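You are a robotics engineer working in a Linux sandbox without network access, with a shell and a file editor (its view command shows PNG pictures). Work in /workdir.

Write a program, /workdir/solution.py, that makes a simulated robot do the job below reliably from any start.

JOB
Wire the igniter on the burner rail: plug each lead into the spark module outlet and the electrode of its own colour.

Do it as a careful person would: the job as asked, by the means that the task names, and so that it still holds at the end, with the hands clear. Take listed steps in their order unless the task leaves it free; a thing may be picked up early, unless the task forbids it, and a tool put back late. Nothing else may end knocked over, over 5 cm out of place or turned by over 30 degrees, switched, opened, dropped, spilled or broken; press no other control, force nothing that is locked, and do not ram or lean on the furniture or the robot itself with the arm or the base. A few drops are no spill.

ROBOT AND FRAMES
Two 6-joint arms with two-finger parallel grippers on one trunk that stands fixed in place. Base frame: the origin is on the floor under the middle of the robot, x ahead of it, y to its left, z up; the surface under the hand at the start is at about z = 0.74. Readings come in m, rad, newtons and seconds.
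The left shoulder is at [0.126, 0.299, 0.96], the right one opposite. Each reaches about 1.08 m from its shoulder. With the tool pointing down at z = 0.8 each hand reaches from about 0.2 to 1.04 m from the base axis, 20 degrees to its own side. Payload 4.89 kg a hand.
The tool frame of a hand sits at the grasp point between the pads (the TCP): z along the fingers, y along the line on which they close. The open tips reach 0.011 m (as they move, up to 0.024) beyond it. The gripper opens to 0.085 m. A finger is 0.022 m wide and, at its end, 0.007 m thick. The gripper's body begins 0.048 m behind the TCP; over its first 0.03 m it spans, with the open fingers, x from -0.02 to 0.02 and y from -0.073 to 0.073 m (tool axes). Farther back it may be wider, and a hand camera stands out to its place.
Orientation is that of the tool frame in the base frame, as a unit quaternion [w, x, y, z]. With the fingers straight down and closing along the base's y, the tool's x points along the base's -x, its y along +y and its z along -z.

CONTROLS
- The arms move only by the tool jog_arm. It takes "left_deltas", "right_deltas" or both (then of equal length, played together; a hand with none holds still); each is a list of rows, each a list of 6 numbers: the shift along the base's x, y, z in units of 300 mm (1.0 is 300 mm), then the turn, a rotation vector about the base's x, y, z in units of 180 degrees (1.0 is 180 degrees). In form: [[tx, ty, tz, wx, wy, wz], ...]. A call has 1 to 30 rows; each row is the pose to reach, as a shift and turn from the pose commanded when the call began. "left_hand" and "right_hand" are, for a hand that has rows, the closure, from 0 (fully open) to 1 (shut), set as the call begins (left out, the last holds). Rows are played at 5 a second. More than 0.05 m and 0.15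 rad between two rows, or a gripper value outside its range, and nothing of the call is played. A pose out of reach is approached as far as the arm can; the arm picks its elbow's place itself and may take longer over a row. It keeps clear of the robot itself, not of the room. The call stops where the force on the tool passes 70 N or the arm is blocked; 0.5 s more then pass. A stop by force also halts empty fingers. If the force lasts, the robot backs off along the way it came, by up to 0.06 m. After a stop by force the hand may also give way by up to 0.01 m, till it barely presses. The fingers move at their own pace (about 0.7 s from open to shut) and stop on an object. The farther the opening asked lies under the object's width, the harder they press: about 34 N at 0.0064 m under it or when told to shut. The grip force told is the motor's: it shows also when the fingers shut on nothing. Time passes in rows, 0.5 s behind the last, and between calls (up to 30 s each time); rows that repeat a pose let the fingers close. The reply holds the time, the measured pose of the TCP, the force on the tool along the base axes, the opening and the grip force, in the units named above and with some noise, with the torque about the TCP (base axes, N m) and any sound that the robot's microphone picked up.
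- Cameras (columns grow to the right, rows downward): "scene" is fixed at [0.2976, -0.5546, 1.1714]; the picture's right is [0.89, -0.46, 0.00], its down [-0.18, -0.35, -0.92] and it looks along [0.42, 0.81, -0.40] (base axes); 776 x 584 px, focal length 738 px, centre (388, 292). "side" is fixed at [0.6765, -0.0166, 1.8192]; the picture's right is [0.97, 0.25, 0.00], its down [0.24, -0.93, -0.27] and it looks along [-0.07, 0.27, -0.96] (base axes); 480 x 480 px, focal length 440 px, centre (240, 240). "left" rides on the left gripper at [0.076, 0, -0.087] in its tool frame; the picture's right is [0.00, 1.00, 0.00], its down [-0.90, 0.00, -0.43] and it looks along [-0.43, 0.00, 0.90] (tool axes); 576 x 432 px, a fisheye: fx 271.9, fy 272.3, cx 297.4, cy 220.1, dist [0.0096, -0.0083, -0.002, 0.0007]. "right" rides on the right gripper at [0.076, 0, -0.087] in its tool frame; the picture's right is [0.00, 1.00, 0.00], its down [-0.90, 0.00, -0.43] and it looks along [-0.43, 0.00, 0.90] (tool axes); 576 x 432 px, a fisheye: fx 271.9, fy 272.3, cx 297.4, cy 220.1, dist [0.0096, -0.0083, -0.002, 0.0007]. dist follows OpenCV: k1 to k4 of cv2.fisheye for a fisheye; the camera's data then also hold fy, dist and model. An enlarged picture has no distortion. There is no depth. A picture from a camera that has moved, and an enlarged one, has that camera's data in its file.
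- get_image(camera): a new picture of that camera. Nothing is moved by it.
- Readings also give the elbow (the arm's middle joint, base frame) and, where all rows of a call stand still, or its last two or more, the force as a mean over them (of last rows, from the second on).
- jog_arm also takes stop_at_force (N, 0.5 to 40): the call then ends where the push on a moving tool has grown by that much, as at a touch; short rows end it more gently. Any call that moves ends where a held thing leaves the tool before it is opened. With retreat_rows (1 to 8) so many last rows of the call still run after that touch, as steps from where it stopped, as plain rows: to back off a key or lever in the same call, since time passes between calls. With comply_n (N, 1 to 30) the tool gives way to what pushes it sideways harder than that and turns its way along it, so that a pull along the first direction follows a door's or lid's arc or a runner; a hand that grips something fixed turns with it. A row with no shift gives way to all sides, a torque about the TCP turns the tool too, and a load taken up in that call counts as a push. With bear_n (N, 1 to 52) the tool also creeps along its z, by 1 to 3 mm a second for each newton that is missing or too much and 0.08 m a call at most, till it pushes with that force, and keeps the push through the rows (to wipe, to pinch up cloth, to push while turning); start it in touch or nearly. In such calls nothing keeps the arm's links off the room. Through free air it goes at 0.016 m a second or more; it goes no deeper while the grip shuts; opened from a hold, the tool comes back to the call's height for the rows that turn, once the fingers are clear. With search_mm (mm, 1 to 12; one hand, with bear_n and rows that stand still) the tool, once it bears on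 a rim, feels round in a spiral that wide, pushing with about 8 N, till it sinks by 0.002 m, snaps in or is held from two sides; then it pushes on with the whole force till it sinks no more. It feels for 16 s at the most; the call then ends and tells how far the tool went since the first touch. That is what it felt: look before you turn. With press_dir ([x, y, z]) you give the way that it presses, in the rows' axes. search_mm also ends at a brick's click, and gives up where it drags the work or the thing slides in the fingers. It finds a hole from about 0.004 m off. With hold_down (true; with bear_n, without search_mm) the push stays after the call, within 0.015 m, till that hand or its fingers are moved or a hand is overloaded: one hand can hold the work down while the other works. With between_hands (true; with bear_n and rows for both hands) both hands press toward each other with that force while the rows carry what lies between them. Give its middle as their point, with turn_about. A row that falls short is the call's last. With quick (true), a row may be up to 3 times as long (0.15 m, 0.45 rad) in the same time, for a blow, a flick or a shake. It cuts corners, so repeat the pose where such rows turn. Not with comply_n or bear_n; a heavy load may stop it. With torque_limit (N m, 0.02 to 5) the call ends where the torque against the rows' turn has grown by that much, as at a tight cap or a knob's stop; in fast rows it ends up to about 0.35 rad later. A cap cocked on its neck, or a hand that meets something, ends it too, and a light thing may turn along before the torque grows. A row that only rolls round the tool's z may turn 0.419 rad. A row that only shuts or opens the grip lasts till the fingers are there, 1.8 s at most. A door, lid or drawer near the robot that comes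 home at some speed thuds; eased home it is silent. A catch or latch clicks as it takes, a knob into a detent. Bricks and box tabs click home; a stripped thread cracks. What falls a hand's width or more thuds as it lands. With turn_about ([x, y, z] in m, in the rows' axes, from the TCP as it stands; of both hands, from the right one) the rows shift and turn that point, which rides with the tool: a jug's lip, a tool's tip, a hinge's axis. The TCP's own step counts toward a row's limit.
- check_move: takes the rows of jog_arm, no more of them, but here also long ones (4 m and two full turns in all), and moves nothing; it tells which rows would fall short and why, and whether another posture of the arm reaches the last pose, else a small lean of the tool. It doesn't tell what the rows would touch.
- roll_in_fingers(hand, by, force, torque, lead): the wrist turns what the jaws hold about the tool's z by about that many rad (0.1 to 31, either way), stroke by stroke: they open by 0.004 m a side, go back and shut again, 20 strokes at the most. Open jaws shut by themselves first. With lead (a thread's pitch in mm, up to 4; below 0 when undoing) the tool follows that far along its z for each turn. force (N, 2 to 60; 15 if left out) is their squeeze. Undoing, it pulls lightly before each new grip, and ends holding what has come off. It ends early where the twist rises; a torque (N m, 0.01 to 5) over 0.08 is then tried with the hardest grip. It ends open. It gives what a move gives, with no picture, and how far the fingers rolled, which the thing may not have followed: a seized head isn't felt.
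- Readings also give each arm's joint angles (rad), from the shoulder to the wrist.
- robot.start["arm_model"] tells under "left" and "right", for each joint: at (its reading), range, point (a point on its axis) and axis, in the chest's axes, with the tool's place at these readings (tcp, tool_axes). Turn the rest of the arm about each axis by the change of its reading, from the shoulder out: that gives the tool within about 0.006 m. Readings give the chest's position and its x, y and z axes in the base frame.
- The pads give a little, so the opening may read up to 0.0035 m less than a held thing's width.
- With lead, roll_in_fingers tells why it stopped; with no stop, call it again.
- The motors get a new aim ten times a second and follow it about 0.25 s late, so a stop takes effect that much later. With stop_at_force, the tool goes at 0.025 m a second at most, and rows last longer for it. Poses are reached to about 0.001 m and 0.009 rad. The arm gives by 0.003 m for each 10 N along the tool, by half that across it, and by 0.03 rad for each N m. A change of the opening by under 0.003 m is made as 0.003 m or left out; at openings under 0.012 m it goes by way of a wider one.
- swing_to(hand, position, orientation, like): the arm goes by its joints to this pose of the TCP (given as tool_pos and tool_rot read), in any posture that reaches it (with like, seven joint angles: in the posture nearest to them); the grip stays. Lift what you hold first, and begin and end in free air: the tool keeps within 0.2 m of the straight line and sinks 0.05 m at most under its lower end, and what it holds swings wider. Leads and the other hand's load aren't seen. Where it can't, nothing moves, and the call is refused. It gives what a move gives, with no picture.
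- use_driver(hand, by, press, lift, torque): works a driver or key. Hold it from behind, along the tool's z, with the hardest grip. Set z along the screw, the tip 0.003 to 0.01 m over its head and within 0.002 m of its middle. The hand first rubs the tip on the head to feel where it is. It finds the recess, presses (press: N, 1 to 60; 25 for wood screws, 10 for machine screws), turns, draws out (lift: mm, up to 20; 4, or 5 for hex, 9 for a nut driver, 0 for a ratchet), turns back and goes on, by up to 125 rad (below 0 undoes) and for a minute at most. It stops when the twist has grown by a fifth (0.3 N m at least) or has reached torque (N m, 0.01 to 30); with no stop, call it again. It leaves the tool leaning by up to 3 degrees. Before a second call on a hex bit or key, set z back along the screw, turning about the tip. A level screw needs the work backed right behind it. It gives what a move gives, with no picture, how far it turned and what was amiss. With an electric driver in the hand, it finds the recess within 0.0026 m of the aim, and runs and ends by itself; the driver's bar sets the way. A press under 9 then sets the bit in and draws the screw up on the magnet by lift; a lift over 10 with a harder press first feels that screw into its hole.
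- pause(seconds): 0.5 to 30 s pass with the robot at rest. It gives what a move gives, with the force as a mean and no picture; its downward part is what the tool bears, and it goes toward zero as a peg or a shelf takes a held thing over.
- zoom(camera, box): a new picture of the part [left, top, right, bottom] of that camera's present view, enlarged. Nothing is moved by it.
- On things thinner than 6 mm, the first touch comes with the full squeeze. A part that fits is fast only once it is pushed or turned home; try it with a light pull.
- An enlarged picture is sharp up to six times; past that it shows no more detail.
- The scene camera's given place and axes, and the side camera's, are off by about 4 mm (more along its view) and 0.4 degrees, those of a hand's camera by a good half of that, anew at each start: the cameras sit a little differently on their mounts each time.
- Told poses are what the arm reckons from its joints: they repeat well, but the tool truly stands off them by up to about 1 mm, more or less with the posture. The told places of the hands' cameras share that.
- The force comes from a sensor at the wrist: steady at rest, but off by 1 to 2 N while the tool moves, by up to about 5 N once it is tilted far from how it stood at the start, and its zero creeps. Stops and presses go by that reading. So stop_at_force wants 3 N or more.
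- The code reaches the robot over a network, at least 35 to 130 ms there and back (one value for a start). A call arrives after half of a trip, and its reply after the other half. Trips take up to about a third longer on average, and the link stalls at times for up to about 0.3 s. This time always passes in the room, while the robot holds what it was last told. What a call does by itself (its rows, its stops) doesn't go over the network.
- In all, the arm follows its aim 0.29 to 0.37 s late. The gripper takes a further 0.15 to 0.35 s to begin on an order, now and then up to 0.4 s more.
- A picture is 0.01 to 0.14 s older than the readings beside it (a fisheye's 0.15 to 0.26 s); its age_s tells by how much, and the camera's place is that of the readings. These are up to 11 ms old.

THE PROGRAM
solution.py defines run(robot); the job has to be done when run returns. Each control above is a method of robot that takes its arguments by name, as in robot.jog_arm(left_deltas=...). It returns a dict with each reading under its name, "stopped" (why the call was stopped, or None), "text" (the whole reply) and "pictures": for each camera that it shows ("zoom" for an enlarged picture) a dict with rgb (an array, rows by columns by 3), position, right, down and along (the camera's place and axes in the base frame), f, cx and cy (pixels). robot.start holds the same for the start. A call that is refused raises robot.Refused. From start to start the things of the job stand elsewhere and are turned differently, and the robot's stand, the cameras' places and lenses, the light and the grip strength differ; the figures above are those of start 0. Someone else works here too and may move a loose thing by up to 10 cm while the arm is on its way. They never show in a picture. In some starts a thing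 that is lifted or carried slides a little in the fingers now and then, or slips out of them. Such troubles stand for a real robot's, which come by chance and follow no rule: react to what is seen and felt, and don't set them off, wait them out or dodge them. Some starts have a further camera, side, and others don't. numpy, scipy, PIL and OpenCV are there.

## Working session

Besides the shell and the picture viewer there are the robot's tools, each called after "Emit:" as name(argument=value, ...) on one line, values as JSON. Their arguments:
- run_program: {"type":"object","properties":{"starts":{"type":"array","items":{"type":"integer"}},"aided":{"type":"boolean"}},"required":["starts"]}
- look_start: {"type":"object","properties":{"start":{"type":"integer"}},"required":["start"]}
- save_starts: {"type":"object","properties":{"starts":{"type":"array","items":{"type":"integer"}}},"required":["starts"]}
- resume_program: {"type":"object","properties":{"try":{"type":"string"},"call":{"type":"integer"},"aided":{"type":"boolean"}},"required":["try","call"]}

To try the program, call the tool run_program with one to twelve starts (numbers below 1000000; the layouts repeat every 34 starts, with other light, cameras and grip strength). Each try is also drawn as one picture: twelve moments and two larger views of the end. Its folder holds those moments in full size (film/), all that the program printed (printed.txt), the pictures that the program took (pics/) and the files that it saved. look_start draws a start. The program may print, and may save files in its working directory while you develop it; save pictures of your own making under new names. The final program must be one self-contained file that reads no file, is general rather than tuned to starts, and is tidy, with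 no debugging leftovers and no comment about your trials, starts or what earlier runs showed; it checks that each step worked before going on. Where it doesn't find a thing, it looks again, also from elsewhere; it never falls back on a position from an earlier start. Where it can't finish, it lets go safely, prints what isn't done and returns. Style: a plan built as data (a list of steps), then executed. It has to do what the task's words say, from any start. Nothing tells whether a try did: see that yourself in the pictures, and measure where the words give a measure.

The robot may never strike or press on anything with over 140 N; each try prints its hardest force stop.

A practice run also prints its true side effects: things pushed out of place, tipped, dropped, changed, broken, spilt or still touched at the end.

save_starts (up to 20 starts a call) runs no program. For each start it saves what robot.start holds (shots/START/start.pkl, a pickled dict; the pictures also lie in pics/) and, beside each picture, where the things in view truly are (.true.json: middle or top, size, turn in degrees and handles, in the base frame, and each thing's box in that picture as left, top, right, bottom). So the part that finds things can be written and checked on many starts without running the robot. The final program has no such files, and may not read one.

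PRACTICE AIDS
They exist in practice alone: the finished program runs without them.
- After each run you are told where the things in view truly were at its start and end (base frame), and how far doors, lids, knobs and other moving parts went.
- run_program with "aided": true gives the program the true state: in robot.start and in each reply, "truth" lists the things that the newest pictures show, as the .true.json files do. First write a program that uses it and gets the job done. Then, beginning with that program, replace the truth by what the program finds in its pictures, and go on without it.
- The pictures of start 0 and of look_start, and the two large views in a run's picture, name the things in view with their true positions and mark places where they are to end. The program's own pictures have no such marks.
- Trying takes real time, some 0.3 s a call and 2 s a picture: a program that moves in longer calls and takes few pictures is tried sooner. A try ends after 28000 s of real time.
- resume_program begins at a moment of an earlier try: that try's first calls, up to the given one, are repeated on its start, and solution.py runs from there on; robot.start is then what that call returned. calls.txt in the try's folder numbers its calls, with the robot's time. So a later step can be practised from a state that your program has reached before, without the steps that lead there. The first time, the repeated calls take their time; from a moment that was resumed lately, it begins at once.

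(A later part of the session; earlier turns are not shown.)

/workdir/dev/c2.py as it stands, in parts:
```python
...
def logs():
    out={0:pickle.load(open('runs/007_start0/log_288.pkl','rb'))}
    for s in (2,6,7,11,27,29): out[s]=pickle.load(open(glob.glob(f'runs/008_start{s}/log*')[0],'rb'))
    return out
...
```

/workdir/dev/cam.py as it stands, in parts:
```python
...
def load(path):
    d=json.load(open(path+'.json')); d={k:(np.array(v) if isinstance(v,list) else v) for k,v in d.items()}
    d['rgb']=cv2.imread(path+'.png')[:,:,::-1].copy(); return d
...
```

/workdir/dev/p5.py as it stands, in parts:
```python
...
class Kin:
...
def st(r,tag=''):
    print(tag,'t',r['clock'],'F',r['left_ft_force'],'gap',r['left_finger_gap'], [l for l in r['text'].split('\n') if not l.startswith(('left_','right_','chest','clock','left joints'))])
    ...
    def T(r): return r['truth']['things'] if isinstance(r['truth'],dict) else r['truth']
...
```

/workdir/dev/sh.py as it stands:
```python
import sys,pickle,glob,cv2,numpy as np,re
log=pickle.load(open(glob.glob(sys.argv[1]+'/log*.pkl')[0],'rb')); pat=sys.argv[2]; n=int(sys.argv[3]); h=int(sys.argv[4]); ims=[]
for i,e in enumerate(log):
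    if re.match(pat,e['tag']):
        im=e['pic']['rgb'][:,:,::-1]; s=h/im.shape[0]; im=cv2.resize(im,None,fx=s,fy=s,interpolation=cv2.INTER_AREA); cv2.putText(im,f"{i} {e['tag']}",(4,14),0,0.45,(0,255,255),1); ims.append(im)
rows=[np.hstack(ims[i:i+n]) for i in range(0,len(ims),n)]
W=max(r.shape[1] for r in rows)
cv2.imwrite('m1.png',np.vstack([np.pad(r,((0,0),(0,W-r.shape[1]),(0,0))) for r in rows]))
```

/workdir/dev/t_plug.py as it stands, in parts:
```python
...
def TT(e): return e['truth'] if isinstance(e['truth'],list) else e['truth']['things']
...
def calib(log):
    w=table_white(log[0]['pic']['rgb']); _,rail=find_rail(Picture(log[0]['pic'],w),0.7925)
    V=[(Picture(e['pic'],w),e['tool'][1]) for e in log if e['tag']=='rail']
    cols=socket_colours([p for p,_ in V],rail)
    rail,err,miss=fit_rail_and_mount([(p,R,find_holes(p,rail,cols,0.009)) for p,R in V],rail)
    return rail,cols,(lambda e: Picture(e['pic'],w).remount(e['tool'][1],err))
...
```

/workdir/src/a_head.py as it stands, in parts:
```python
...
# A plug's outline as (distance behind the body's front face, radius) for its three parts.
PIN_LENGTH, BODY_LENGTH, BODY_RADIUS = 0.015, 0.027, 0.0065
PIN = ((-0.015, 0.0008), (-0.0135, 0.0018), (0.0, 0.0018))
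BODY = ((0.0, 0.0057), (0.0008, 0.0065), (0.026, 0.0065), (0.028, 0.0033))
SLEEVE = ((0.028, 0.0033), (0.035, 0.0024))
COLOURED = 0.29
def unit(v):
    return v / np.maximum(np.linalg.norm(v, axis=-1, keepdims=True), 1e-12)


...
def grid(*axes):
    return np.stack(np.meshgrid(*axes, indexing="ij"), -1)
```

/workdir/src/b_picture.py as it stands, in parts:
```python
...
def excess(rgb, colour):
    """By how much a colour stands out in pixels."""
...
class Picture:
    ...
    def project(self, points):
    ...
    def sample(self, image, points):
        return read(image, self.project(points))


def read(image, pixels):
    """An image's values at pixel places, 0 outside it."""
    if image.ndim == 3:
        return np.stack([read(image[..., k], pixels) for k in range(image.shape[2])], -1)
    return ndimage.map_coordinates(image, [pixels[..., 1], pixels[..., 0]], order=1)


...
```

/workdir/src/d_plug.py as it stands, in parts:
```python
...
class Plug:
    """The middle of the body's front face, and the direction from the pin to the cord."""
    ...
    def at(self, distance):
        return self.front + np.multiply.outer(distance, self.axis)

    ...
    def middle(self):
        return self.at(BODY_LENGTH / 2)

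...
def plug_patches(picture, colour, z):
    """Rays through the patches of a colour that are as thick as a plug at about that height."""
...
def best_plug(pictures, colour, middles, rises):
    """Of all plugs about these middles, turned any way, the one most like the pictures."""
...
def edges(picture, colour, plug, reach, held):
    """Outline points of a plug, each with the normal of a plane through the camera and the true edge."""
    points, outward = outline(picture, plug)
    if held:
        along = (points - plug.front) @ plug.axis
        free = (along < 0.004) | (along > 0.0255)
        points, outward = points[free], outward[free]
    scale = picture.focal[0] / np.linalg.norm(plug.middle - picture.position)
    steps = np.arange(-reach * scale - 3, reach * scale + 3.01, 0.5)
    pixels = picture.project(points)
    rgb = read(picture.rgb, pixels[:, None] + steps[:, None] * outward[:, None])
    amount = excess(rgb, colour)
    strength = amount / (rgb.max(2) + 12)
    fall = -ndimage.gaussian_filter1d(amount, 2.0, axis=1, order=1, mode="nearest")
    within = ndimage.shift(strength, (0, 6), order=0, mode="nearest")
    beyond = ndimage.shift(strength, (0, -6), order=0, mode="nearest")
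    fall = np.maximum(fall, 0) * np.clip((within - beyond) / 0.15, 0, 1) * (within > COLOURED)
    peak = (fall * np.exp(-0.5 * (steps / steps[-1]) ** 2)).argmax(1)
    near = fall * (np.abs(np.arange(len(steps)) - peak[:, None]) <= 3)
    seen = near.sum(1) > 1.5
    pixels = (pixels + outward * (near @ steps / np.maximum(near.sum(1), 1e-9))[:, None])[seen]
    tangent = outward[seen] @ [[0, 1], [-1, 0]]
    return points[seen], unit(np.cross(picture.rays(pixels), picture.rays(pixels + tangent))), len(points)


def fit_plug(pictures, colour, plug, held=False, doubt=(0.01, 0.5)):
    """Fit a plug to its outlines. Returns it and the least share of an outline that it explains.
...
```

```bash
cd /workdir && cat dev/t_plug.py dev/t_rail.py && python dev/sh.py runs/007_start0 '(held0|held1|hover)' 6 300 && ls runs/007_start0 runs/007_start0/film | head -50
```

```text
import sys,glob,pickle,time; sys.path.insert(0,'dev')
exec(''.join(open(f).read() for f in sorted(glob.glob('src/[abcd]_*.py'))))
from c2 import logs
def TT(e): return e['truth'] if isinstance(e['truth'],list) else e['truth']['things']
def draw(p,plug,col,held=False):
    im=np.clip(p.rgb,0,255).astype(np.uint8)[:,:,::-1].copy(); im=np.clip(im*1.4,0,255).astype(np.uint8)
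    pts,o=outline(p,plug)
    for uv in p.project(np.r_[pts,[plug.tip]]): cv2.circle(im,(int(uv[0]*16),int(uv[1]*16)),16,(255,0,255),-1,cv2.LINE_AA,4)
    c=p.project(plug.at(0.01)).astype(int); r=int(0.029*p.focal[0]/np.linalg.norm(plug.middle-p.position))
    im=np.pad(im,((400,400),(400,400),(0,0)))[400+c[1]-r:400+c[1]+r,400+c[0]-r//2:400+c[0]+r//2]
    return cv2.resize(im,(200,400))
def calib(log):
    w=table_white(log[0]['pic']['rgb']); _,rail=find_rail(Picture(log[0]['pic'],w),0.7925)
    V=[(Picture(e['pic'],w),e['tool'][1]) for e in log if e['tag']=='rail']
    cols=socket_colours([p for p,_ in V],rail)
    rail,err,miss=fit_rail_and_mount([(p,R,find_holes(p,rail,cols,0.009)) for p,R in V],rail)
    return rail,cols,(lambda e: Picture(e['pic'],w).remount(e['tool'][1],err))
if __name__=='__main__':
  ims=[]
  for s,log in logs().items():
    rail,cols,P=calib(log); z=rail.origin[2]-SOCKET_HEIGHT
    tb=[find_table(P(e),z) for e in log[:12] if e['tag']=='overview' or e['tag'].startswith('tray ')]
    table=np.array([np.min([t[0] for t in tb],0),np.max([t[1] for t in tb],0)]); print(s,'table',table.ravel().round(3))
    for e in log:
        if e['tag'].startswith('trayz'): print('   tray',[(t.middle[:2].round(4),round(np.degrees(t.yaw)%90,1)) for t in find_trays(P(e),z,table)],[(t['centre'][:2],t['yaw']%90) for t in TT(e) if 'tray' in t['name']], [len(plug_patches(P(e),c,z+0.01)) for c in COLOURS])
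    for i,e in enumerate(log):
        if not e['tag'].startswith('plug2'): continue
        col=e['tag'].split()[1]; p1,p2=P(log[i-1]),P(e)
        r=min(plug_patches(p1,col,z+0.01),key=lambda r:np.linalg.norm(p1.project(p1.position+r)-288))
        mids=p1.position+r*((z+np.arange(0.005,0.06,0.004)-p1.position[2])/r[2])[:,None]
        sc,pl=best_plug([p1,p2] if s else [p1],col,mids,np.arange(-20,91,10))
        pl,q=fit_plug([p1,p2],col,pl)
        t=min([t for t in TT(e) if t['name']==col+' plug'],key=lambda t:np.linalg.norm(t['centre']-pl.middle))
        print('  ',col,'score %.2f q %.2f'%(sc,q),'err',((pl.at(0.01)-t['centre'])*1000).round(1),'yaw %.1f rise %.1f'%(np.degrees(np.arctan2(pl.axis[1],pl.axis[0])),np.degrees(np.arcsin(pl.axis[2]))),t['yaw']+90,90-t['tilt'])
        if s in(6,11): ims+=[draw(p1,pl,col),draw(p2,pl,col)]
        p0,R0=log[i+1]['tool']; loc=Plug(R0.T@(pl.front-p0),R0.T@pl.axis); 
        for j in (1,2):
            e=log[i+j]; p=P(e); tp,R=e['tool']; g=Plug(tp+R@loc.front,R@loc.axis)
            h,q=fit_plug([p],col,g,held=True)
            t=min([t for t in TT(e) if t['name']==col+' plug'],key=lambda t:np.linalg.norm(t['centre']-h.middle))
            print('       held q %.2f'%q,'err',((h.at(0.01)-t['centre'])*1000).round(1),'tilt %.1f prior %.1f true'%(np.degrees(np.arccos(h.axis[2])),np.degrees(np.arccos(g.axis[2]))),t['tilt'],'shift',(R.T@(h.middle-g.middle)*1000).round(1))
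            if j==2 and s in(6,11) or (j==2 and s==0 and i>25): ims.append(draw(p,h,col))
  cv2.imwrite('m1.png',np.hstack(ims[:10]))
import sys,glob,pickle,time; sys.path.insert(0,'dev')
exec(''.join(open(f).read() for f in sorted(glob.glob('src/[abc]_*.py'))))
from c2 import logs
from kin import things
if 1:
  for s in range(34):
    st=pickle.load(open(f'shots/{s}/start.pkl','rb')); T=[t for t in things(s) if t['name']=='burner rail']; o=[]
    for c,d in st['pictures'].items():
        t0=time.time(); r=find_rail(Picture(d),0.7925)
        o.append(c+':'+('-' if r is None else '(%.3f %.3f %.0f)'%(*r.origin[:2],np.degrees(r.yaw))))
    print(s,T[0]['centre'][:2]+[T[0]['yaw']+90] if T else '',*o)
res={k:[] for k in range(8)}
for s,log in logs().items():
    w=table_white(log[0]['pic']['rgb']); rail=find_rail(Picture(log[0]['pic'],w),0.7925)
    V=[(Picture(e['pic'],w),e['tool'][1]) for e in log if e['tag']=='rail']
    cols=socket_colours([p for p,_ in V],rail)
    views=[(p,R,find_holes(p,rail,cols,0.009)) for p,R in V]
    rail,err,miss=fit_rail_and_mount(views,rail)
    T=[t for t in log[0]['truth'] if t['name']=='burner rail'][0] if isinstance(log[0]['truth'],list) else [t for t in log[0]['truth']['things'] if t['name']=='burner rail'][0]
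    print(s,len(cols),[len(v[2]) for v in views],rail.origin.round(4),'%.1f'%np.degrees(rail.yaw),T['centre'][:2],T['yaw']+90,(err*1000).round(1),'miss %.2f %.2f'%(np.median(miss)*1000,miss.max()*1000))
    for p,R,h in views:
        p.remount(R,err)
        for k,uv in h.items(): res[k].append((p.at_height(uv,rail.origin[2])-rail.origin)@yawed(rail.yaw))
for k in res: print(k,(np.mean(res[k],0)*1000).round(2),(np.std(res[k],0)*1000).round(2))
runs/007_start0:
calls.txt
film
film.png
log_288.pkl
pics
printed.txt
solution.py

runs/007_start0/film:
00_0s.png
01_18s.png
02_38s.png
03_58s.png
04_79s.png
05_98s.png
06_122s.png
07_144s.png
08_173s.png
09_206s.png
10_242s.png
11_272s.png
```

View /workdir/m1.png

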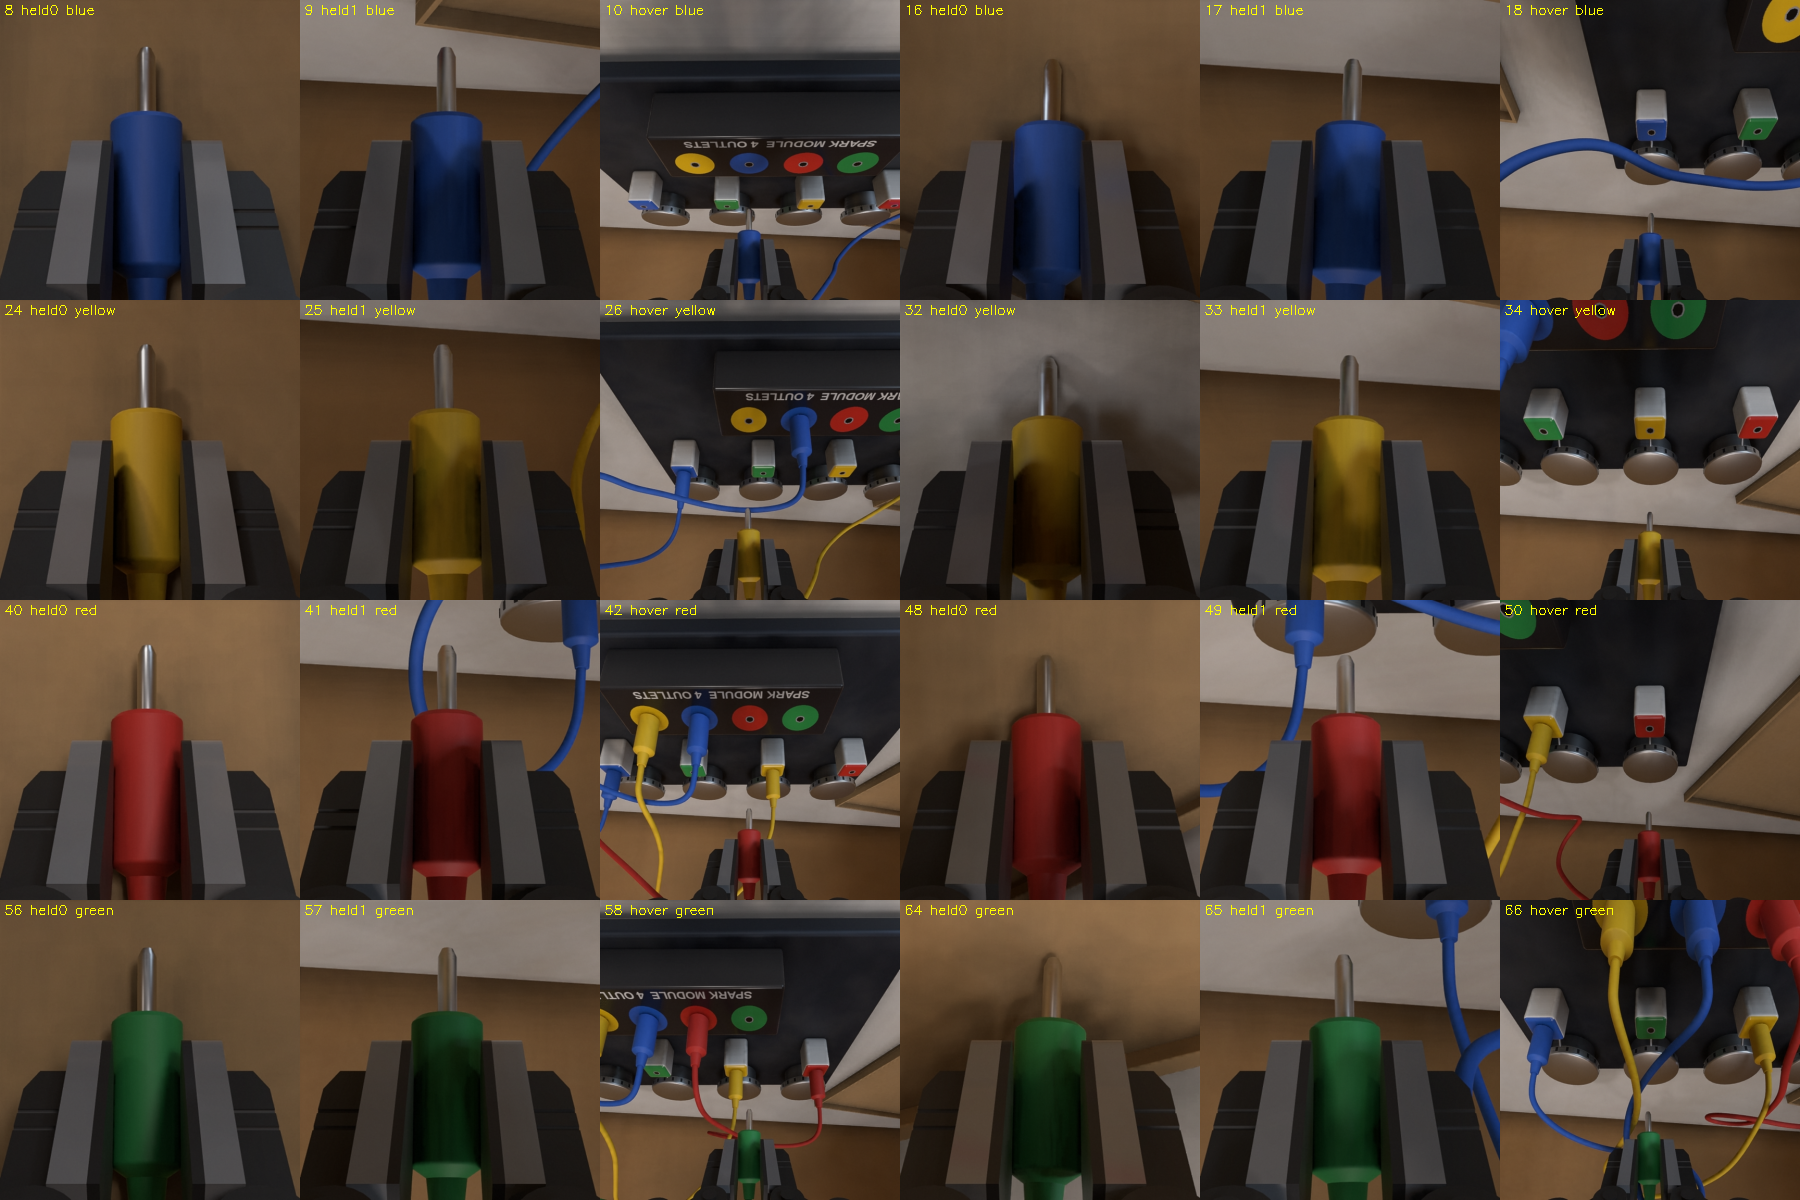

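```bash
cd /workdir && cat > dev/t_prof.py <<'EOF'
import sys; sys.path.insert(0,'dev')
exec(open('dev/t_plug.py').read().split("if __name__")[0])
L=logs(); log=L[0]; rail,cols,P=calib(log); ims=[]
for i in (9,41,49):
    e=log[i]; col=e['tag'].split()[1]; p=P(e); tp,R=e['tool']
    t=min([t for t in TT(e) if t['name']==col+' plug'],key=lambda t:np.linalg.norm(t['centre']-tp)); print(t, tp)
    pl=Plug(np.array(t['centre'])-0.01*UP,UP)
    pl,q=fit_plug([p],col,pl,held=True,doubt=(0.002,0.002)); print(pl.at(0.01),q, R.T@(pl.front-tp), np.linalg.norm(pl.front-p.position),p.focal)
    im=np.clip((p.rgb/255)**0.6*255,0,255).astype(np.uint8)[:,:,::-1].copy()
    im=cv2.resize(im,None,fx=2,fy=2,interpolation=cv2.INTER_CUBIC)
    a=np.linspace(0,2*np.pi,40)[:,None]; c=np.cos(a)*[1,0,0]+np.sin(a)*[0,1,0]
    for s,r in PIN+BODY+SLEEVE:
        for uv in p.project(pl.at(s)+r*c): cv2.circle(im,(int((uv[0]*2+.5)*16),int((uv[1]*2+.5)*16)),16,(255,0,255),-1,cv2.LINE_AA,4)
    ims.append(im[120:,330:800])
cv2.imwrite('m1.png',np.hstack(ims))
import pickle; st=pickle.load(open('shots/0/start.pkl','rb')); print(st['arm_model']['left']); print(st.keys())
EOF
python dev/t_prof.py
```

```text
{'name': 'blue plug', 'centre': [0.707, 0.469, 0.858], 'size': [0.013, 0.013, 0.05], 'yaw': -79.0, 'tilt': 1, 'foot_top_z': [0.833, 0.883]} [0.6885 0.4659 0.8764]
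[0.70775323 0.46809212 0.85744878] 0.7647058823529411 [ 0.00679307 -0.00122269  0.03414737] 0.13787861451296435 [1442.8 1442.8]
{'name': 'red plug', 'centre': [0.639, 0.108, 0.892], 'size': [0.013, 0.013, 0.05], 'yaw': -80.0, 'tilt': 1, 'foot_top_z': [0.867, 0.917]} [0.6208 0.1051 0.9109]
[0.63929275 0.10729846 0.89137106] 0.7843137254901961 [ 0.00772132 -0.00094988  0.03403332] 0.13698993515886387 [1442.8 1442.8]
{'name': 'red plug', 'centre': [0.661, 0.176, 0.891], 'size': [0.013, 0.013, 0.05], 'yaw': -70.0, 'tilt': 1, 'foot_top_z': [0.866, 0.917]} [0.6404 0.1723 0.9122]
[0.66164327 0.1749398  0.89077159] 0.7884615384615384 [ 0.00392469 -0.00117498  0.03780506] 0.14235119714794953 [1442.8 1442.8]
{'at': [-0.4969, -0.12095, 0.0, 2.02511, 1.90328, 1.57149, -0.4969], 'range': [[-2.96706, 2.96706], [-1.65806, 1.95477], [0.0, 0.0], [0.03491, 2.86234], [-1.15192, 4.76475], [-2.96706, 2.96706], [-3.05433, 3.05433]], 'point': [[0.06, 0.42, 0.0], [0.1258, 0.2987, 0.0], [0.1258, 0.2987, 0.0], [0.0182, 0.3894, 0.4219], [0.3439, 0.566, 0.2936], [0.4044, 0.4543, 0.2936], [0.4922, 0.502, 0.1935]], 'axis': [[0.0, 0.0, -1.0], [-0.4767, 0.879, 0.0], [0.0, 0.0, 0.0], [-0.4767, 0.879, 0.0], [0.4767, -0.879, 0.0], [0.879, 0.4767, -0.0009], [0.0011, -0.0002, 1.0]], 'slides': [False, False, False, False, False, False, False], 'tcp': [0.492, 0.5021, 0.0515], 'tool_axes': [[-1.0, -0.0001, 0.0011], [-0.0001, 1.0, 0.0002], [-0.0011, 0.0002, -1.0]]}
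dict_keys(['stopped', 'text', 'clock', 'left_tool_pos', 'left_tool_rot', 'left_ft_force', 'left_torque', 'left_finger_gap', 'left_grasp_force', 'left_joint angles', 'left_elbow', 'right_tool_pos', 'right_tool_rot', 'right_ft_force', 'right_torque', 'right_finger_gap', 'right_grasp_force', 'right_joint angles', 'right_elbow', 'chest position', 'chest axes', 'pictures', 'arm_model'])
```

View /workdir/m1.png

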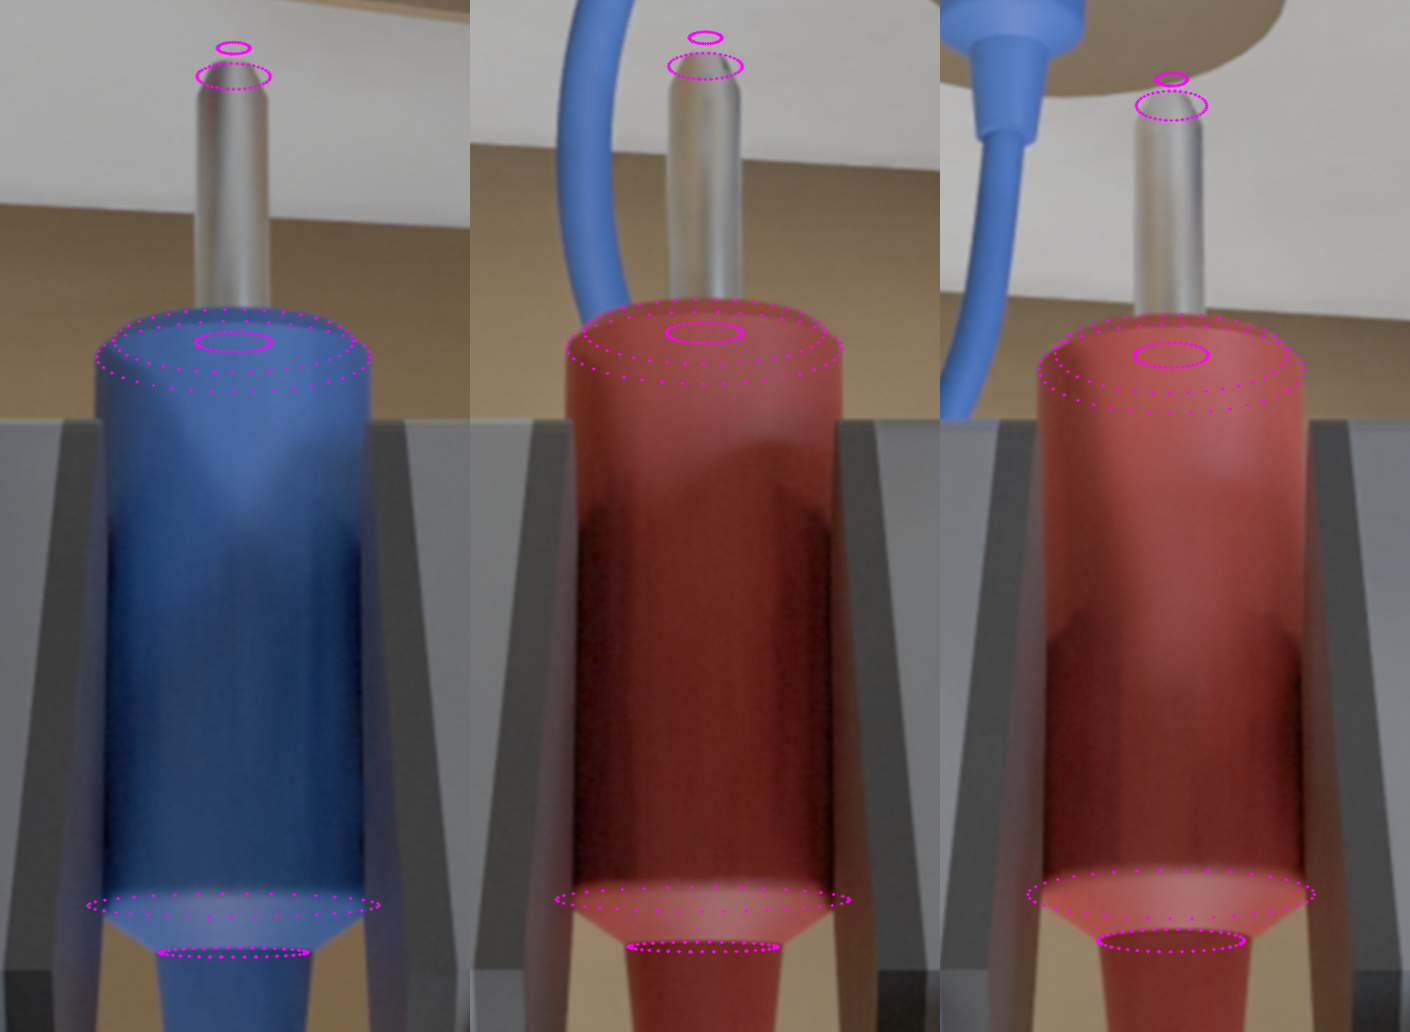

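```bash
cd /workdir && cat > dev/t_prof2.py <<'EOF'
import sys; sys.path.insert(0,'dev')
exec(open('dev/t_plug.py').read().split("if __name__")[0])
ims=[];prof=[]
S=np.arange(-0.017,0.042,0.0001); T=np.arange(-0.009,0.00901,0.0001)
for s,log in logs().items():
    rail,cols,P=calib(log); z=rail.origin[2]-SOCKET_HEIGHT
    for i,e in enumerate(log):
        if not e['tag'].startswith('plug2'): continue
        col=e['tag'].split()[1]; p1,p2=P(log[i-1]),P(e)
        r=min(plug_patches(p1,col,z+0.01),key=lambda r:np.linalg.norm(p1.project(p1.position+r)-288))
        mids=p1.position+r*((z+np.arange(0.005,0.06,0.004)-p1.position[2])/r[2])[:,None]
        sc,pl=best_plug([p1,p2] if s else [p1],col,mids,np.arange(-20,91,10))
        pl,q=fit_plug([p1,p2],col,pl)
        t=min([t for t in TT(e) if t['name']==col+' plug'],key=lambda t:np.linalg.norm(t['centre']-pl.middle))
        if abs(t['tilt']-90)>1: continue
        a=unit(pl.axis*[1,1,0]); pl=Plug(pl.middle-a*BODY_LENGTH/2,a)
        pl,q=fit_plug([p1,p2],col,pl,doubt=(0.01,0.002))
        side=np.cross(UP,a); G=grid(S,T); pts=pl.front+G[...,:1]*a+G[...,1:]*side
        rgb=p1.sample(p1.rgb,pts); ims.append(np.clip((rgb/255)**0.7*255,0,255).astype(np.uint8)[:,:,::-1])
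        am=excess(rgb,col); st=am/(rgb.max(2)+12)
        d=ndimage.gaussian_filter1d(am,1.5,axis=1,order=1)*1
        w=[]
        for k in range(len(S)):
            m=np.nonzero(st[k]>0.29)[0]
            if len(m)<5: w.append(0); continue
            lo,hi=m[0],m[-1]; A=slice(max(lo-4,0),lo+5); B=slice(hi-4,hi+5)
            w.append((T[B][d[k,B].argmin()]-T[A][d[k,A].argmax()])/2)
        prof.append(w); print(s,col,np.degrees(np.arcsin(unit(pl.middle-p1.position)@a)).round(1),(pl.middle[2]-z).round(4))
prof=np.median(prof,0); print([(round(s*1000,1),round(w*1000,2)) for s,w in zip(S[160::10],prof[160::10])])
im=np.hstack(ims[:9]); im[::50,::3]=(255,0,255); cv2.imwrite('m1.png',im)
EOF
python dev/t_prof2.py | sed 's/np.float64//g'
```

```text
0 blue 19.3 0.0095
0 yellow 19.1 0.011
0 red 19.3 0.0104
0 green 19.4 0.0105
2 yellow 19.7 0.0097
6 yellow 19.2 0.0099
7 yellow 19.2 0.01
11 yellow 18.6 0.01
27 yellow 19.8 0.0115
29 yellow 19.7 0.0108
[((-1.0), (4.07)), ((-0.0), (5.65)), ((1.0), (6.45)), ((2.0), (6.45)), ((3.0), (6.45)), ((4.0), (6.45)), ((5.0), (6.45)), ((6.0), (6.45)), ((7.0), (6.45)), ((8.0), (6.45)), ((9.0), (6.45)), ((10.0), (6.45)), ((11.0), (6.45)), ((12.0), (6.45)), ((13.0), (6.47)), ((14.0), (6.45)), ((15.0), (6.45)), ((16.0), (6.47)), ((17.0), (6.47)), ((18.0), (6.45)), ((19.0), (6.45)), ((20.0), (6.45)), ((21.0), (6.45)), ((22.0), (6.45)), ((23.0), (6.45)), ((24.0), (6.45)), ((25.0), (6.45)), ((26.0), (6.35)), ((27.0), (5.9)), ((28.0), (4.7)), ((29.0), (3.4)), ((30.0), (3.25)), ((31.0), (3.12)), ((32.0), (3.0)), ((33.0), (2.85)), ((34.0), (2.75)), ((35.0), (2.65)), ((36.0), (2.55)), ((37.0), (1.87)), ((38.0), (1.7)), ((39.0), (1.7)), ((40.0), (1.7)), ((41.0), (1.7))]
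```

View /workdir/m1.png

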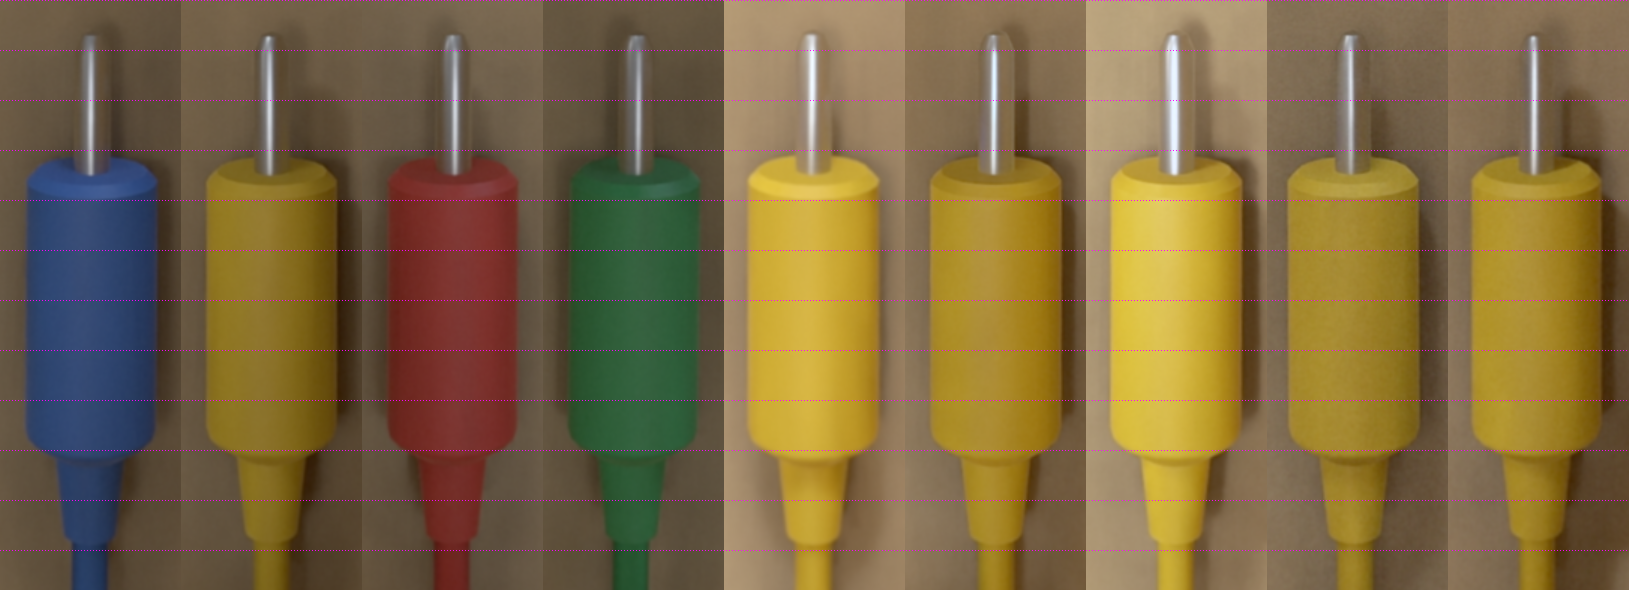

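```bash
cd /workdir && python - <<'EOF'
import re
s=open('src/a_head.py').read()
s=s.replace("PIN_LENGTH, BODY_LENGTH, BODY_RADIUS = 0.015,","PIN_LENGTH, BODY_LENGTH, BODY_RADIUS = 0.014,")
s=s.replace("PIN = ((-0.015, 0.0008), (-0.0135, 0.0018), (0.0, 0.0018))","PIN = ((-0.014, 0.0008), (-0.0125, 0.0018), (0.0, 0.0018))")
s=s.replace("BODY = ((0.0, 0.0057), (0.0008, 0.0065), (0.026, 0.0065), (0.028, 0.0033))","BODY = ((0.0, 0.0052), (0.0011, 0.0065), (0.026, 0.0065), (0.028, 0.0035))")
s=s.replace("SLEEVE = ((0.028, 0.0033), (0.035, 0.0024))","SLEEVE = ((0.028, 0.0035), (0.036, 0.00255))")
open('src/a_head.py','w').write(s)
s=open('src/d_plug.py').read()
s=s.replace("""        free = (along < 0.004) | (along > 0.0255)
""","""        aside = (points - plug.front) @ unit(np.cross(plug.axis, plug.front - picture.position))
        free = (along < 0.003) | (np.abs(aside) < 0.0052)
""")
open('src/d_plug.py','w').write(s)
s=open('dev/t_plug.py').read().replace("at(0.01)-t","at(0.011)-t"); open('dev/t_plug.py','w').write(s)
EOF
python dev/t_plug.py | grep -v -e table -e tray
```

```text
   blue score 1.00 q 0.45 err [-0.3 -1.2  0. ] yaw -9.5 rise -2.6 -10.0 0
       held q 0.72 err [-0.7 -0.8 -0.6] tilt 90.7 prior 92.6 true 90 shift [0.6 0.2 0. ]
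       held q 0.74 err [ 0.4 -1.   0.3] tilt 0.9 prior 2.8 true 1 shift [ 0.4  0.2 -0.5]
   blue score 1.00 q 0.65 err [-0.1 -1.4 -0.7] yaw -78.5 rise 18.9 -88.0 18
       held q 0.64 err [ 0.4 -0.6  0.6] tilt 72.6 prior 71.1 true 75 shift [ 0.3  0.4 -1.3]
       held q 0.66 err [-0.2 -0.4  0.1] tilt 3.6 prior 1.6 true 4 shift [ 0.4 -0.1  0.1]
   yellow score 1.00 q 0.47 err [-0.6 -0.7  0.5] yaw -9.6 rise -0.9 -10.0 0
       held q 0.74 err [-3.6 -0.4 -9. ] tilt 98.4 prior 90.9 true 90 shift [-4.9 -0.2  9. ]
       held q 0.79 err [-0.2 -0.7 -0.2] tilt 1.6 prior 1.1 true 2 shift [-0.5 -0.5  0.1]
   yellow score 0.96 q 0.95 err [-0.1 -0.7 -1.7] yaw -84.1 rise 30.1 265.0 34
       held q 0.72 err [0.4 0.1 0.7] tilt 54.6 prior 59.9 true 56 shift [ 1.6  0.6 -2.3]
       held q 0.70 err [-0.7 -0.6  0.4] tilt 0.8 prior 4.1 true 2 shift [ 1.7 -0.4 -2.2]
   red score 1.00 q 0.47 err [ 0.1 -1.   0.8] yaw 0.2 rise 0.5 0.0 0
       held q 0.74 err [ 0.2 -0.3  0.5] tilt 91.2 prior 89.5 true 90 shift [ 0.4 -0.3 -0.6]
       held q 0.74 err [-0.2 -0.8  0.3] tilt 0.6 prior 0.7 true 1 shift [ 0.2 -0.2 -0. ]
   red score 1.00 q 0.83 err [ 0.2 -0.8  0.7] yaw 65.2 rise 19.4 71.0 19
       held q 0.80 err [ 0.6 -1.   1.3] tilt 71.5 prior 70.6 true 72 shift [ 1.1 -0.9  0. ]
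       held q 0.79 err [ 0.1 -1.1  0.7] tilt 1.8 prior 0.8 true 1 shift [-0.4 -1.3 -0.2]
   green score 1.00 q 0.43 err [ 0.3 -0.1  1.1] yaw 0.4 rise -2.7 0.0 0
       held q 0.74 err [ 0.1 -1.1  0.9] tilt 91.3 prior 92.7 true 90 shift [ 0.  -1.   0.2]
       held q 0.74 err [ 0.2 -0.4  0.2] tilt 2.0 prior 2.9 true 1 shift [-1.  -0.9  0.6]
   green score 1.00 q 1.00 err [ 0.2 -0.2 -0.6] yaw 73.7 rise 33.4 36.0 34
       held q 0.68 err [ 0.6 -1.3  0.3] tilt 58.1 prior 56.6 true 58 shift [ 1.1 -0.8 -0.6]
       held q 0.71 err [-0.3 -0.8  0.4] tilt 5.0 prior 1.8 true 5 shift [-0.5 -1.4 -0.5]
   yellow score 1.00 q 1.00 err [ 0.4 -0.5 -0.8] yaw 22.1 rise -0.7 22.0 0
       held q 0.95 err [ 0.7 -1.2  0.8] tilt 90.3 prior 90.7 true 90 shift [ 0.9 -0.8 -1.4]
       held q 0.95 err [ 0.2 -0.2 -0.3] tilt 0.9 prior 1.0 true 1 shift [ 0.3 -0.1  0.7]
   yellow score 1.00 q 1.00 err [-0.2  0.3  0.2] yaw 0.9 rise 0.6 1.0 0
       held q 0.90 err [-0.3  0.9  0.6] tilt 90.8 prior 89.4 true 90 shift [ 1.   0.5 -1. ]
       held q 0.93 err [-0.6  0.3  0.2] tilt 2.7 prior 0.8 true 1 shift [-0.6  0.5 -0.7]
   yellow score 1.00 q 1.00 err [-0.4  1.1  0.5] yaw -6.2 rise 1.4 -6.0 0
       held q 0.91 err [-0.5  1.8  0.8] tilt 90.1 prior 88.6 true 90 shift [ 1.   0.7 -0.8]
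       held q 0.95 err [-1.7  1.1  0.3] tilt 0.4 prior 1.2 true 1 shift [-0.1  1.  -1.3]
   yellow score 1.00 q 0.62 err [-1.4  0.2 -0. ] yaw 13.4 rise -0.7 13.0 0
       held q 0.93 err [-1.1  0.3 -0.1] tilt 90.0 prior 90.7 true 90 shift [ 0.5  0.  -0.9]
       held q 0.95 err [-1.4 -0.2  0. ] tilt 0.7 prior 0.7 true 1 shift [ 0.1 -0.4 -0.8]
   yellow score 1.00 q 0.99 err [0.1 0.3 1.6] yaw -1.5 rise -2.6 -2.0 0
       held q 0.76 err [ -4.2   1.2 -12.8] tilt 99.4 prior 92.6 true 90 shift [-7.3  0.8 13.4]
       held q 0.81 err [ 0.   0.3 -0.5] tilt 0.6 prior 2.6 true 1 shift [-1.   0.3  0.6]
   yellow score 1.00 q 1.00 err [-1.3 -0.8  0.8] yaw 11.0 rise -1.8 11.0 0
       held q 0.63 err [-1.3 -1.2  0.5] tilt 90.5 prior 91.8 true 90 shift [-0.1 -0.3  0.3]
       held q 0.63 err [-0.8 -0.9 -0.5] tilt 0.1 prior 2.3 true 1 shift [-1.2 -0.5 -0.8]
```

```bash
cd /workdir && grep -n -i -E "insert|down|STOP" runs/007_start0/printed.txt | cut -c1-700 | head -8; sed -n 20,34p runs/007_start0/calls.txt | cut -c1-260; python - <<'EOF'
import pickle,numpy as np
for s in range(0,34,3):
    st=pickle.load(open(f'shots/{s}/start.pkl','rb'))
    print(s,st['left_tool_pos'],st['left_tool_rot'],st['right_tool_pos'],st['right_tool_rot'],np.round(st['pictures']['scene']['position'],2),round(st['pictures']['left']['f']),st['chest position'])
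EOF
```

```text
3:down t 31.9 F [-2.1, -0.6, 0.0] gap 0.03 []
6:STOP stopped in row 11 (left hand): it sank and bears again, or is held from two sides; the commanded pose is now the measured one
7:insert t 46.2 F [2.7, -2.1, 2.1] gap 0.0129 ['the left tool went since the first touch: [-0.0013, -0.0004, -0.0107]', 'heard: snap', 'stopped in row 11 (left hand): it sank and bears again, or is held from two sides; the commanded pose is now the measured one']
12:STOP stopped in row 2 (left hand): the force on the tool changed by as much as was asked; the commanded pose now lies on the row's line, as far along as the tool got
13:down t 63.8 F [-0.2, -0.5, 1.4] gap 0.0304 ["stopped in row 2 (left hand): the force on the tool changed by as much as was asked; the commanded pose now lies on the row's line, as far along as the tool got"]
16:STOP stopped in row 11 (left hand): it sank and bears again, or is held from two sides; the commanded pose is now the measured one
17:insert t 78.8 F [1.8, -1.5, 1.9] gap 0.0129 ['the left tool went since the first touch: [-0.0015, 0.0001, -0.0118]', 'heard: snap', 'stopped in row 11 (left hand): it sank and bears again, or is held from two sides; the commanded pose is now the measured one']
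21:down t 95.0 F [-1.7, -0.2, -0.2] gap 0.0304 []
20 31.9 s jog_arm
21 33.4 s jog_arm
22 33.4 s zoom
23 34.5 s jog_arm
24 38.2 s jog_arm
25 38.3 s zoom
26 40.6 s jog_arm
27 40.6 s zoom
28 40.7 s zoom
29 41.8 s jog_arm
30 46.2 s jog_arm
31 47.7 s jog_arm
32 48.8 s jog_arm
33 49.9 s jog_arm
34 52.4 s jog_arm
0 [0.4922, 0.5022, 1.0114] [-0.001, 0.0, 1.0, 0.0] [0.5585, -0.0517, 1.0138] [0.0, 0.0, 1.0, 0.0] [ 0.3  -0.55  1.17] 272 [0.0001, 0.0001, 0.9601]
3 [0.4409, 0.6173, 1.0471] [0.001, 0.0, 1.0, 0.001] [0.5594, 0.0301, 1.075] [0.0, 0.0, 1.0, 0.001] [ 0.67 -0.56  1.16] 272 [0.0002, -0.0003, 0.9601]
6 [0.6071, 0.4882, 1.0805] [0.0, 0.0, 1.0, 0.0] [0.5607, -0.0137, 1.0068] [0.001, 0.0, 1.0, 0.0] [0.08 0.69 1.48] 272 [-0.0001, -0.0001, 0.9601]
9 [0.4813, 0.5343, 1.0015] [0.0, 0.0, 1.0, 0.0] [0.5601, -0.027, 1.0078] [0.001, 0.0, 1.0, 0.0] [ 0.63 -0.33  1.62] 272 [-0.0001, 0.0, 0.96]
12 [0.3889, 0.5493, 1.0711] [0.0, 0.0, 1.0, 0.0] [0.4678, 0.0733, 1.0211] [0.0, 0.0, 1.0, 0.0] [ 0.67 -0.39  1.52] 272 [-0.0, -0.0002, 0.96]
15 [0.4585, 0.4743, 1.0373] [0.002, 0.001, 1.0, 0.0] [0.5565, 0.0646, 1.0328] [0.0, 0.0, 1.0, 0.0] [ 0.74 -0.44  1.43] 272 [-0.0, 0.0, 0.96]
18 [0.4962, 0.6366, 0.9919] [0.0, 0.0, 1.0, 0.0] [0.4681, 0.0759, 1.0502] [0.0, 0.0, 1.0, 0.0] [ 0.82 -0.55  1.07] 272 [0.0001, -0.0002, 0.9599]
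21 [0.3428, 0.5076, 1.0347] [0.0, -0.001, 1.0, 0.0] [0.5605, 0.0191, 1.0182] [0.001, 0.0, 1.0, 0.0] [ 0.86 -0.51  1.13] 272 [-0.0, -0.0002, 0.9599]
24 [0.4562, 0.427, 1.0659] [0.001, -0.001, 1.0, 0.001] [0.592, -0.0636, 1.0017] [0.0, 0.0, 1.0, 0.0] [ 0.31 -0.55  1.23] 272 [-0.0002, -0.0001, 0.9602]
27 [0.4148, 0.5463, 1.0317] [0.0, 0.0, 1.0, 0.0] [0.4461, -0.4335, 0.9969] [0.0, 0.0, 1.0, 0.0] [ 0.64 -0.55  1.75] 272 [-0.0, -0.0, 0.9601]
30 [0.4434, 0.4097, 1.0056] [0.001, 0.0, 1.0, 0.0] [0.5599, -0.0324, 1.0814] [0.001, 0.0, 1.0, 0.001] [ 0.32 -0.53  1.22] 272 [-0.0, -0.0001, 0.9601]
33 [0.5003, 0.5396, 1.0139] [0.0, 0.0, 1.0, 0.0] [0.5564, 0.0711, 1.0531] [0.001, 0.0, 1.0, 0.0] [ 0.72 -0.41  1.49] 272 [0.0002, 0.0001, 0.96]
```

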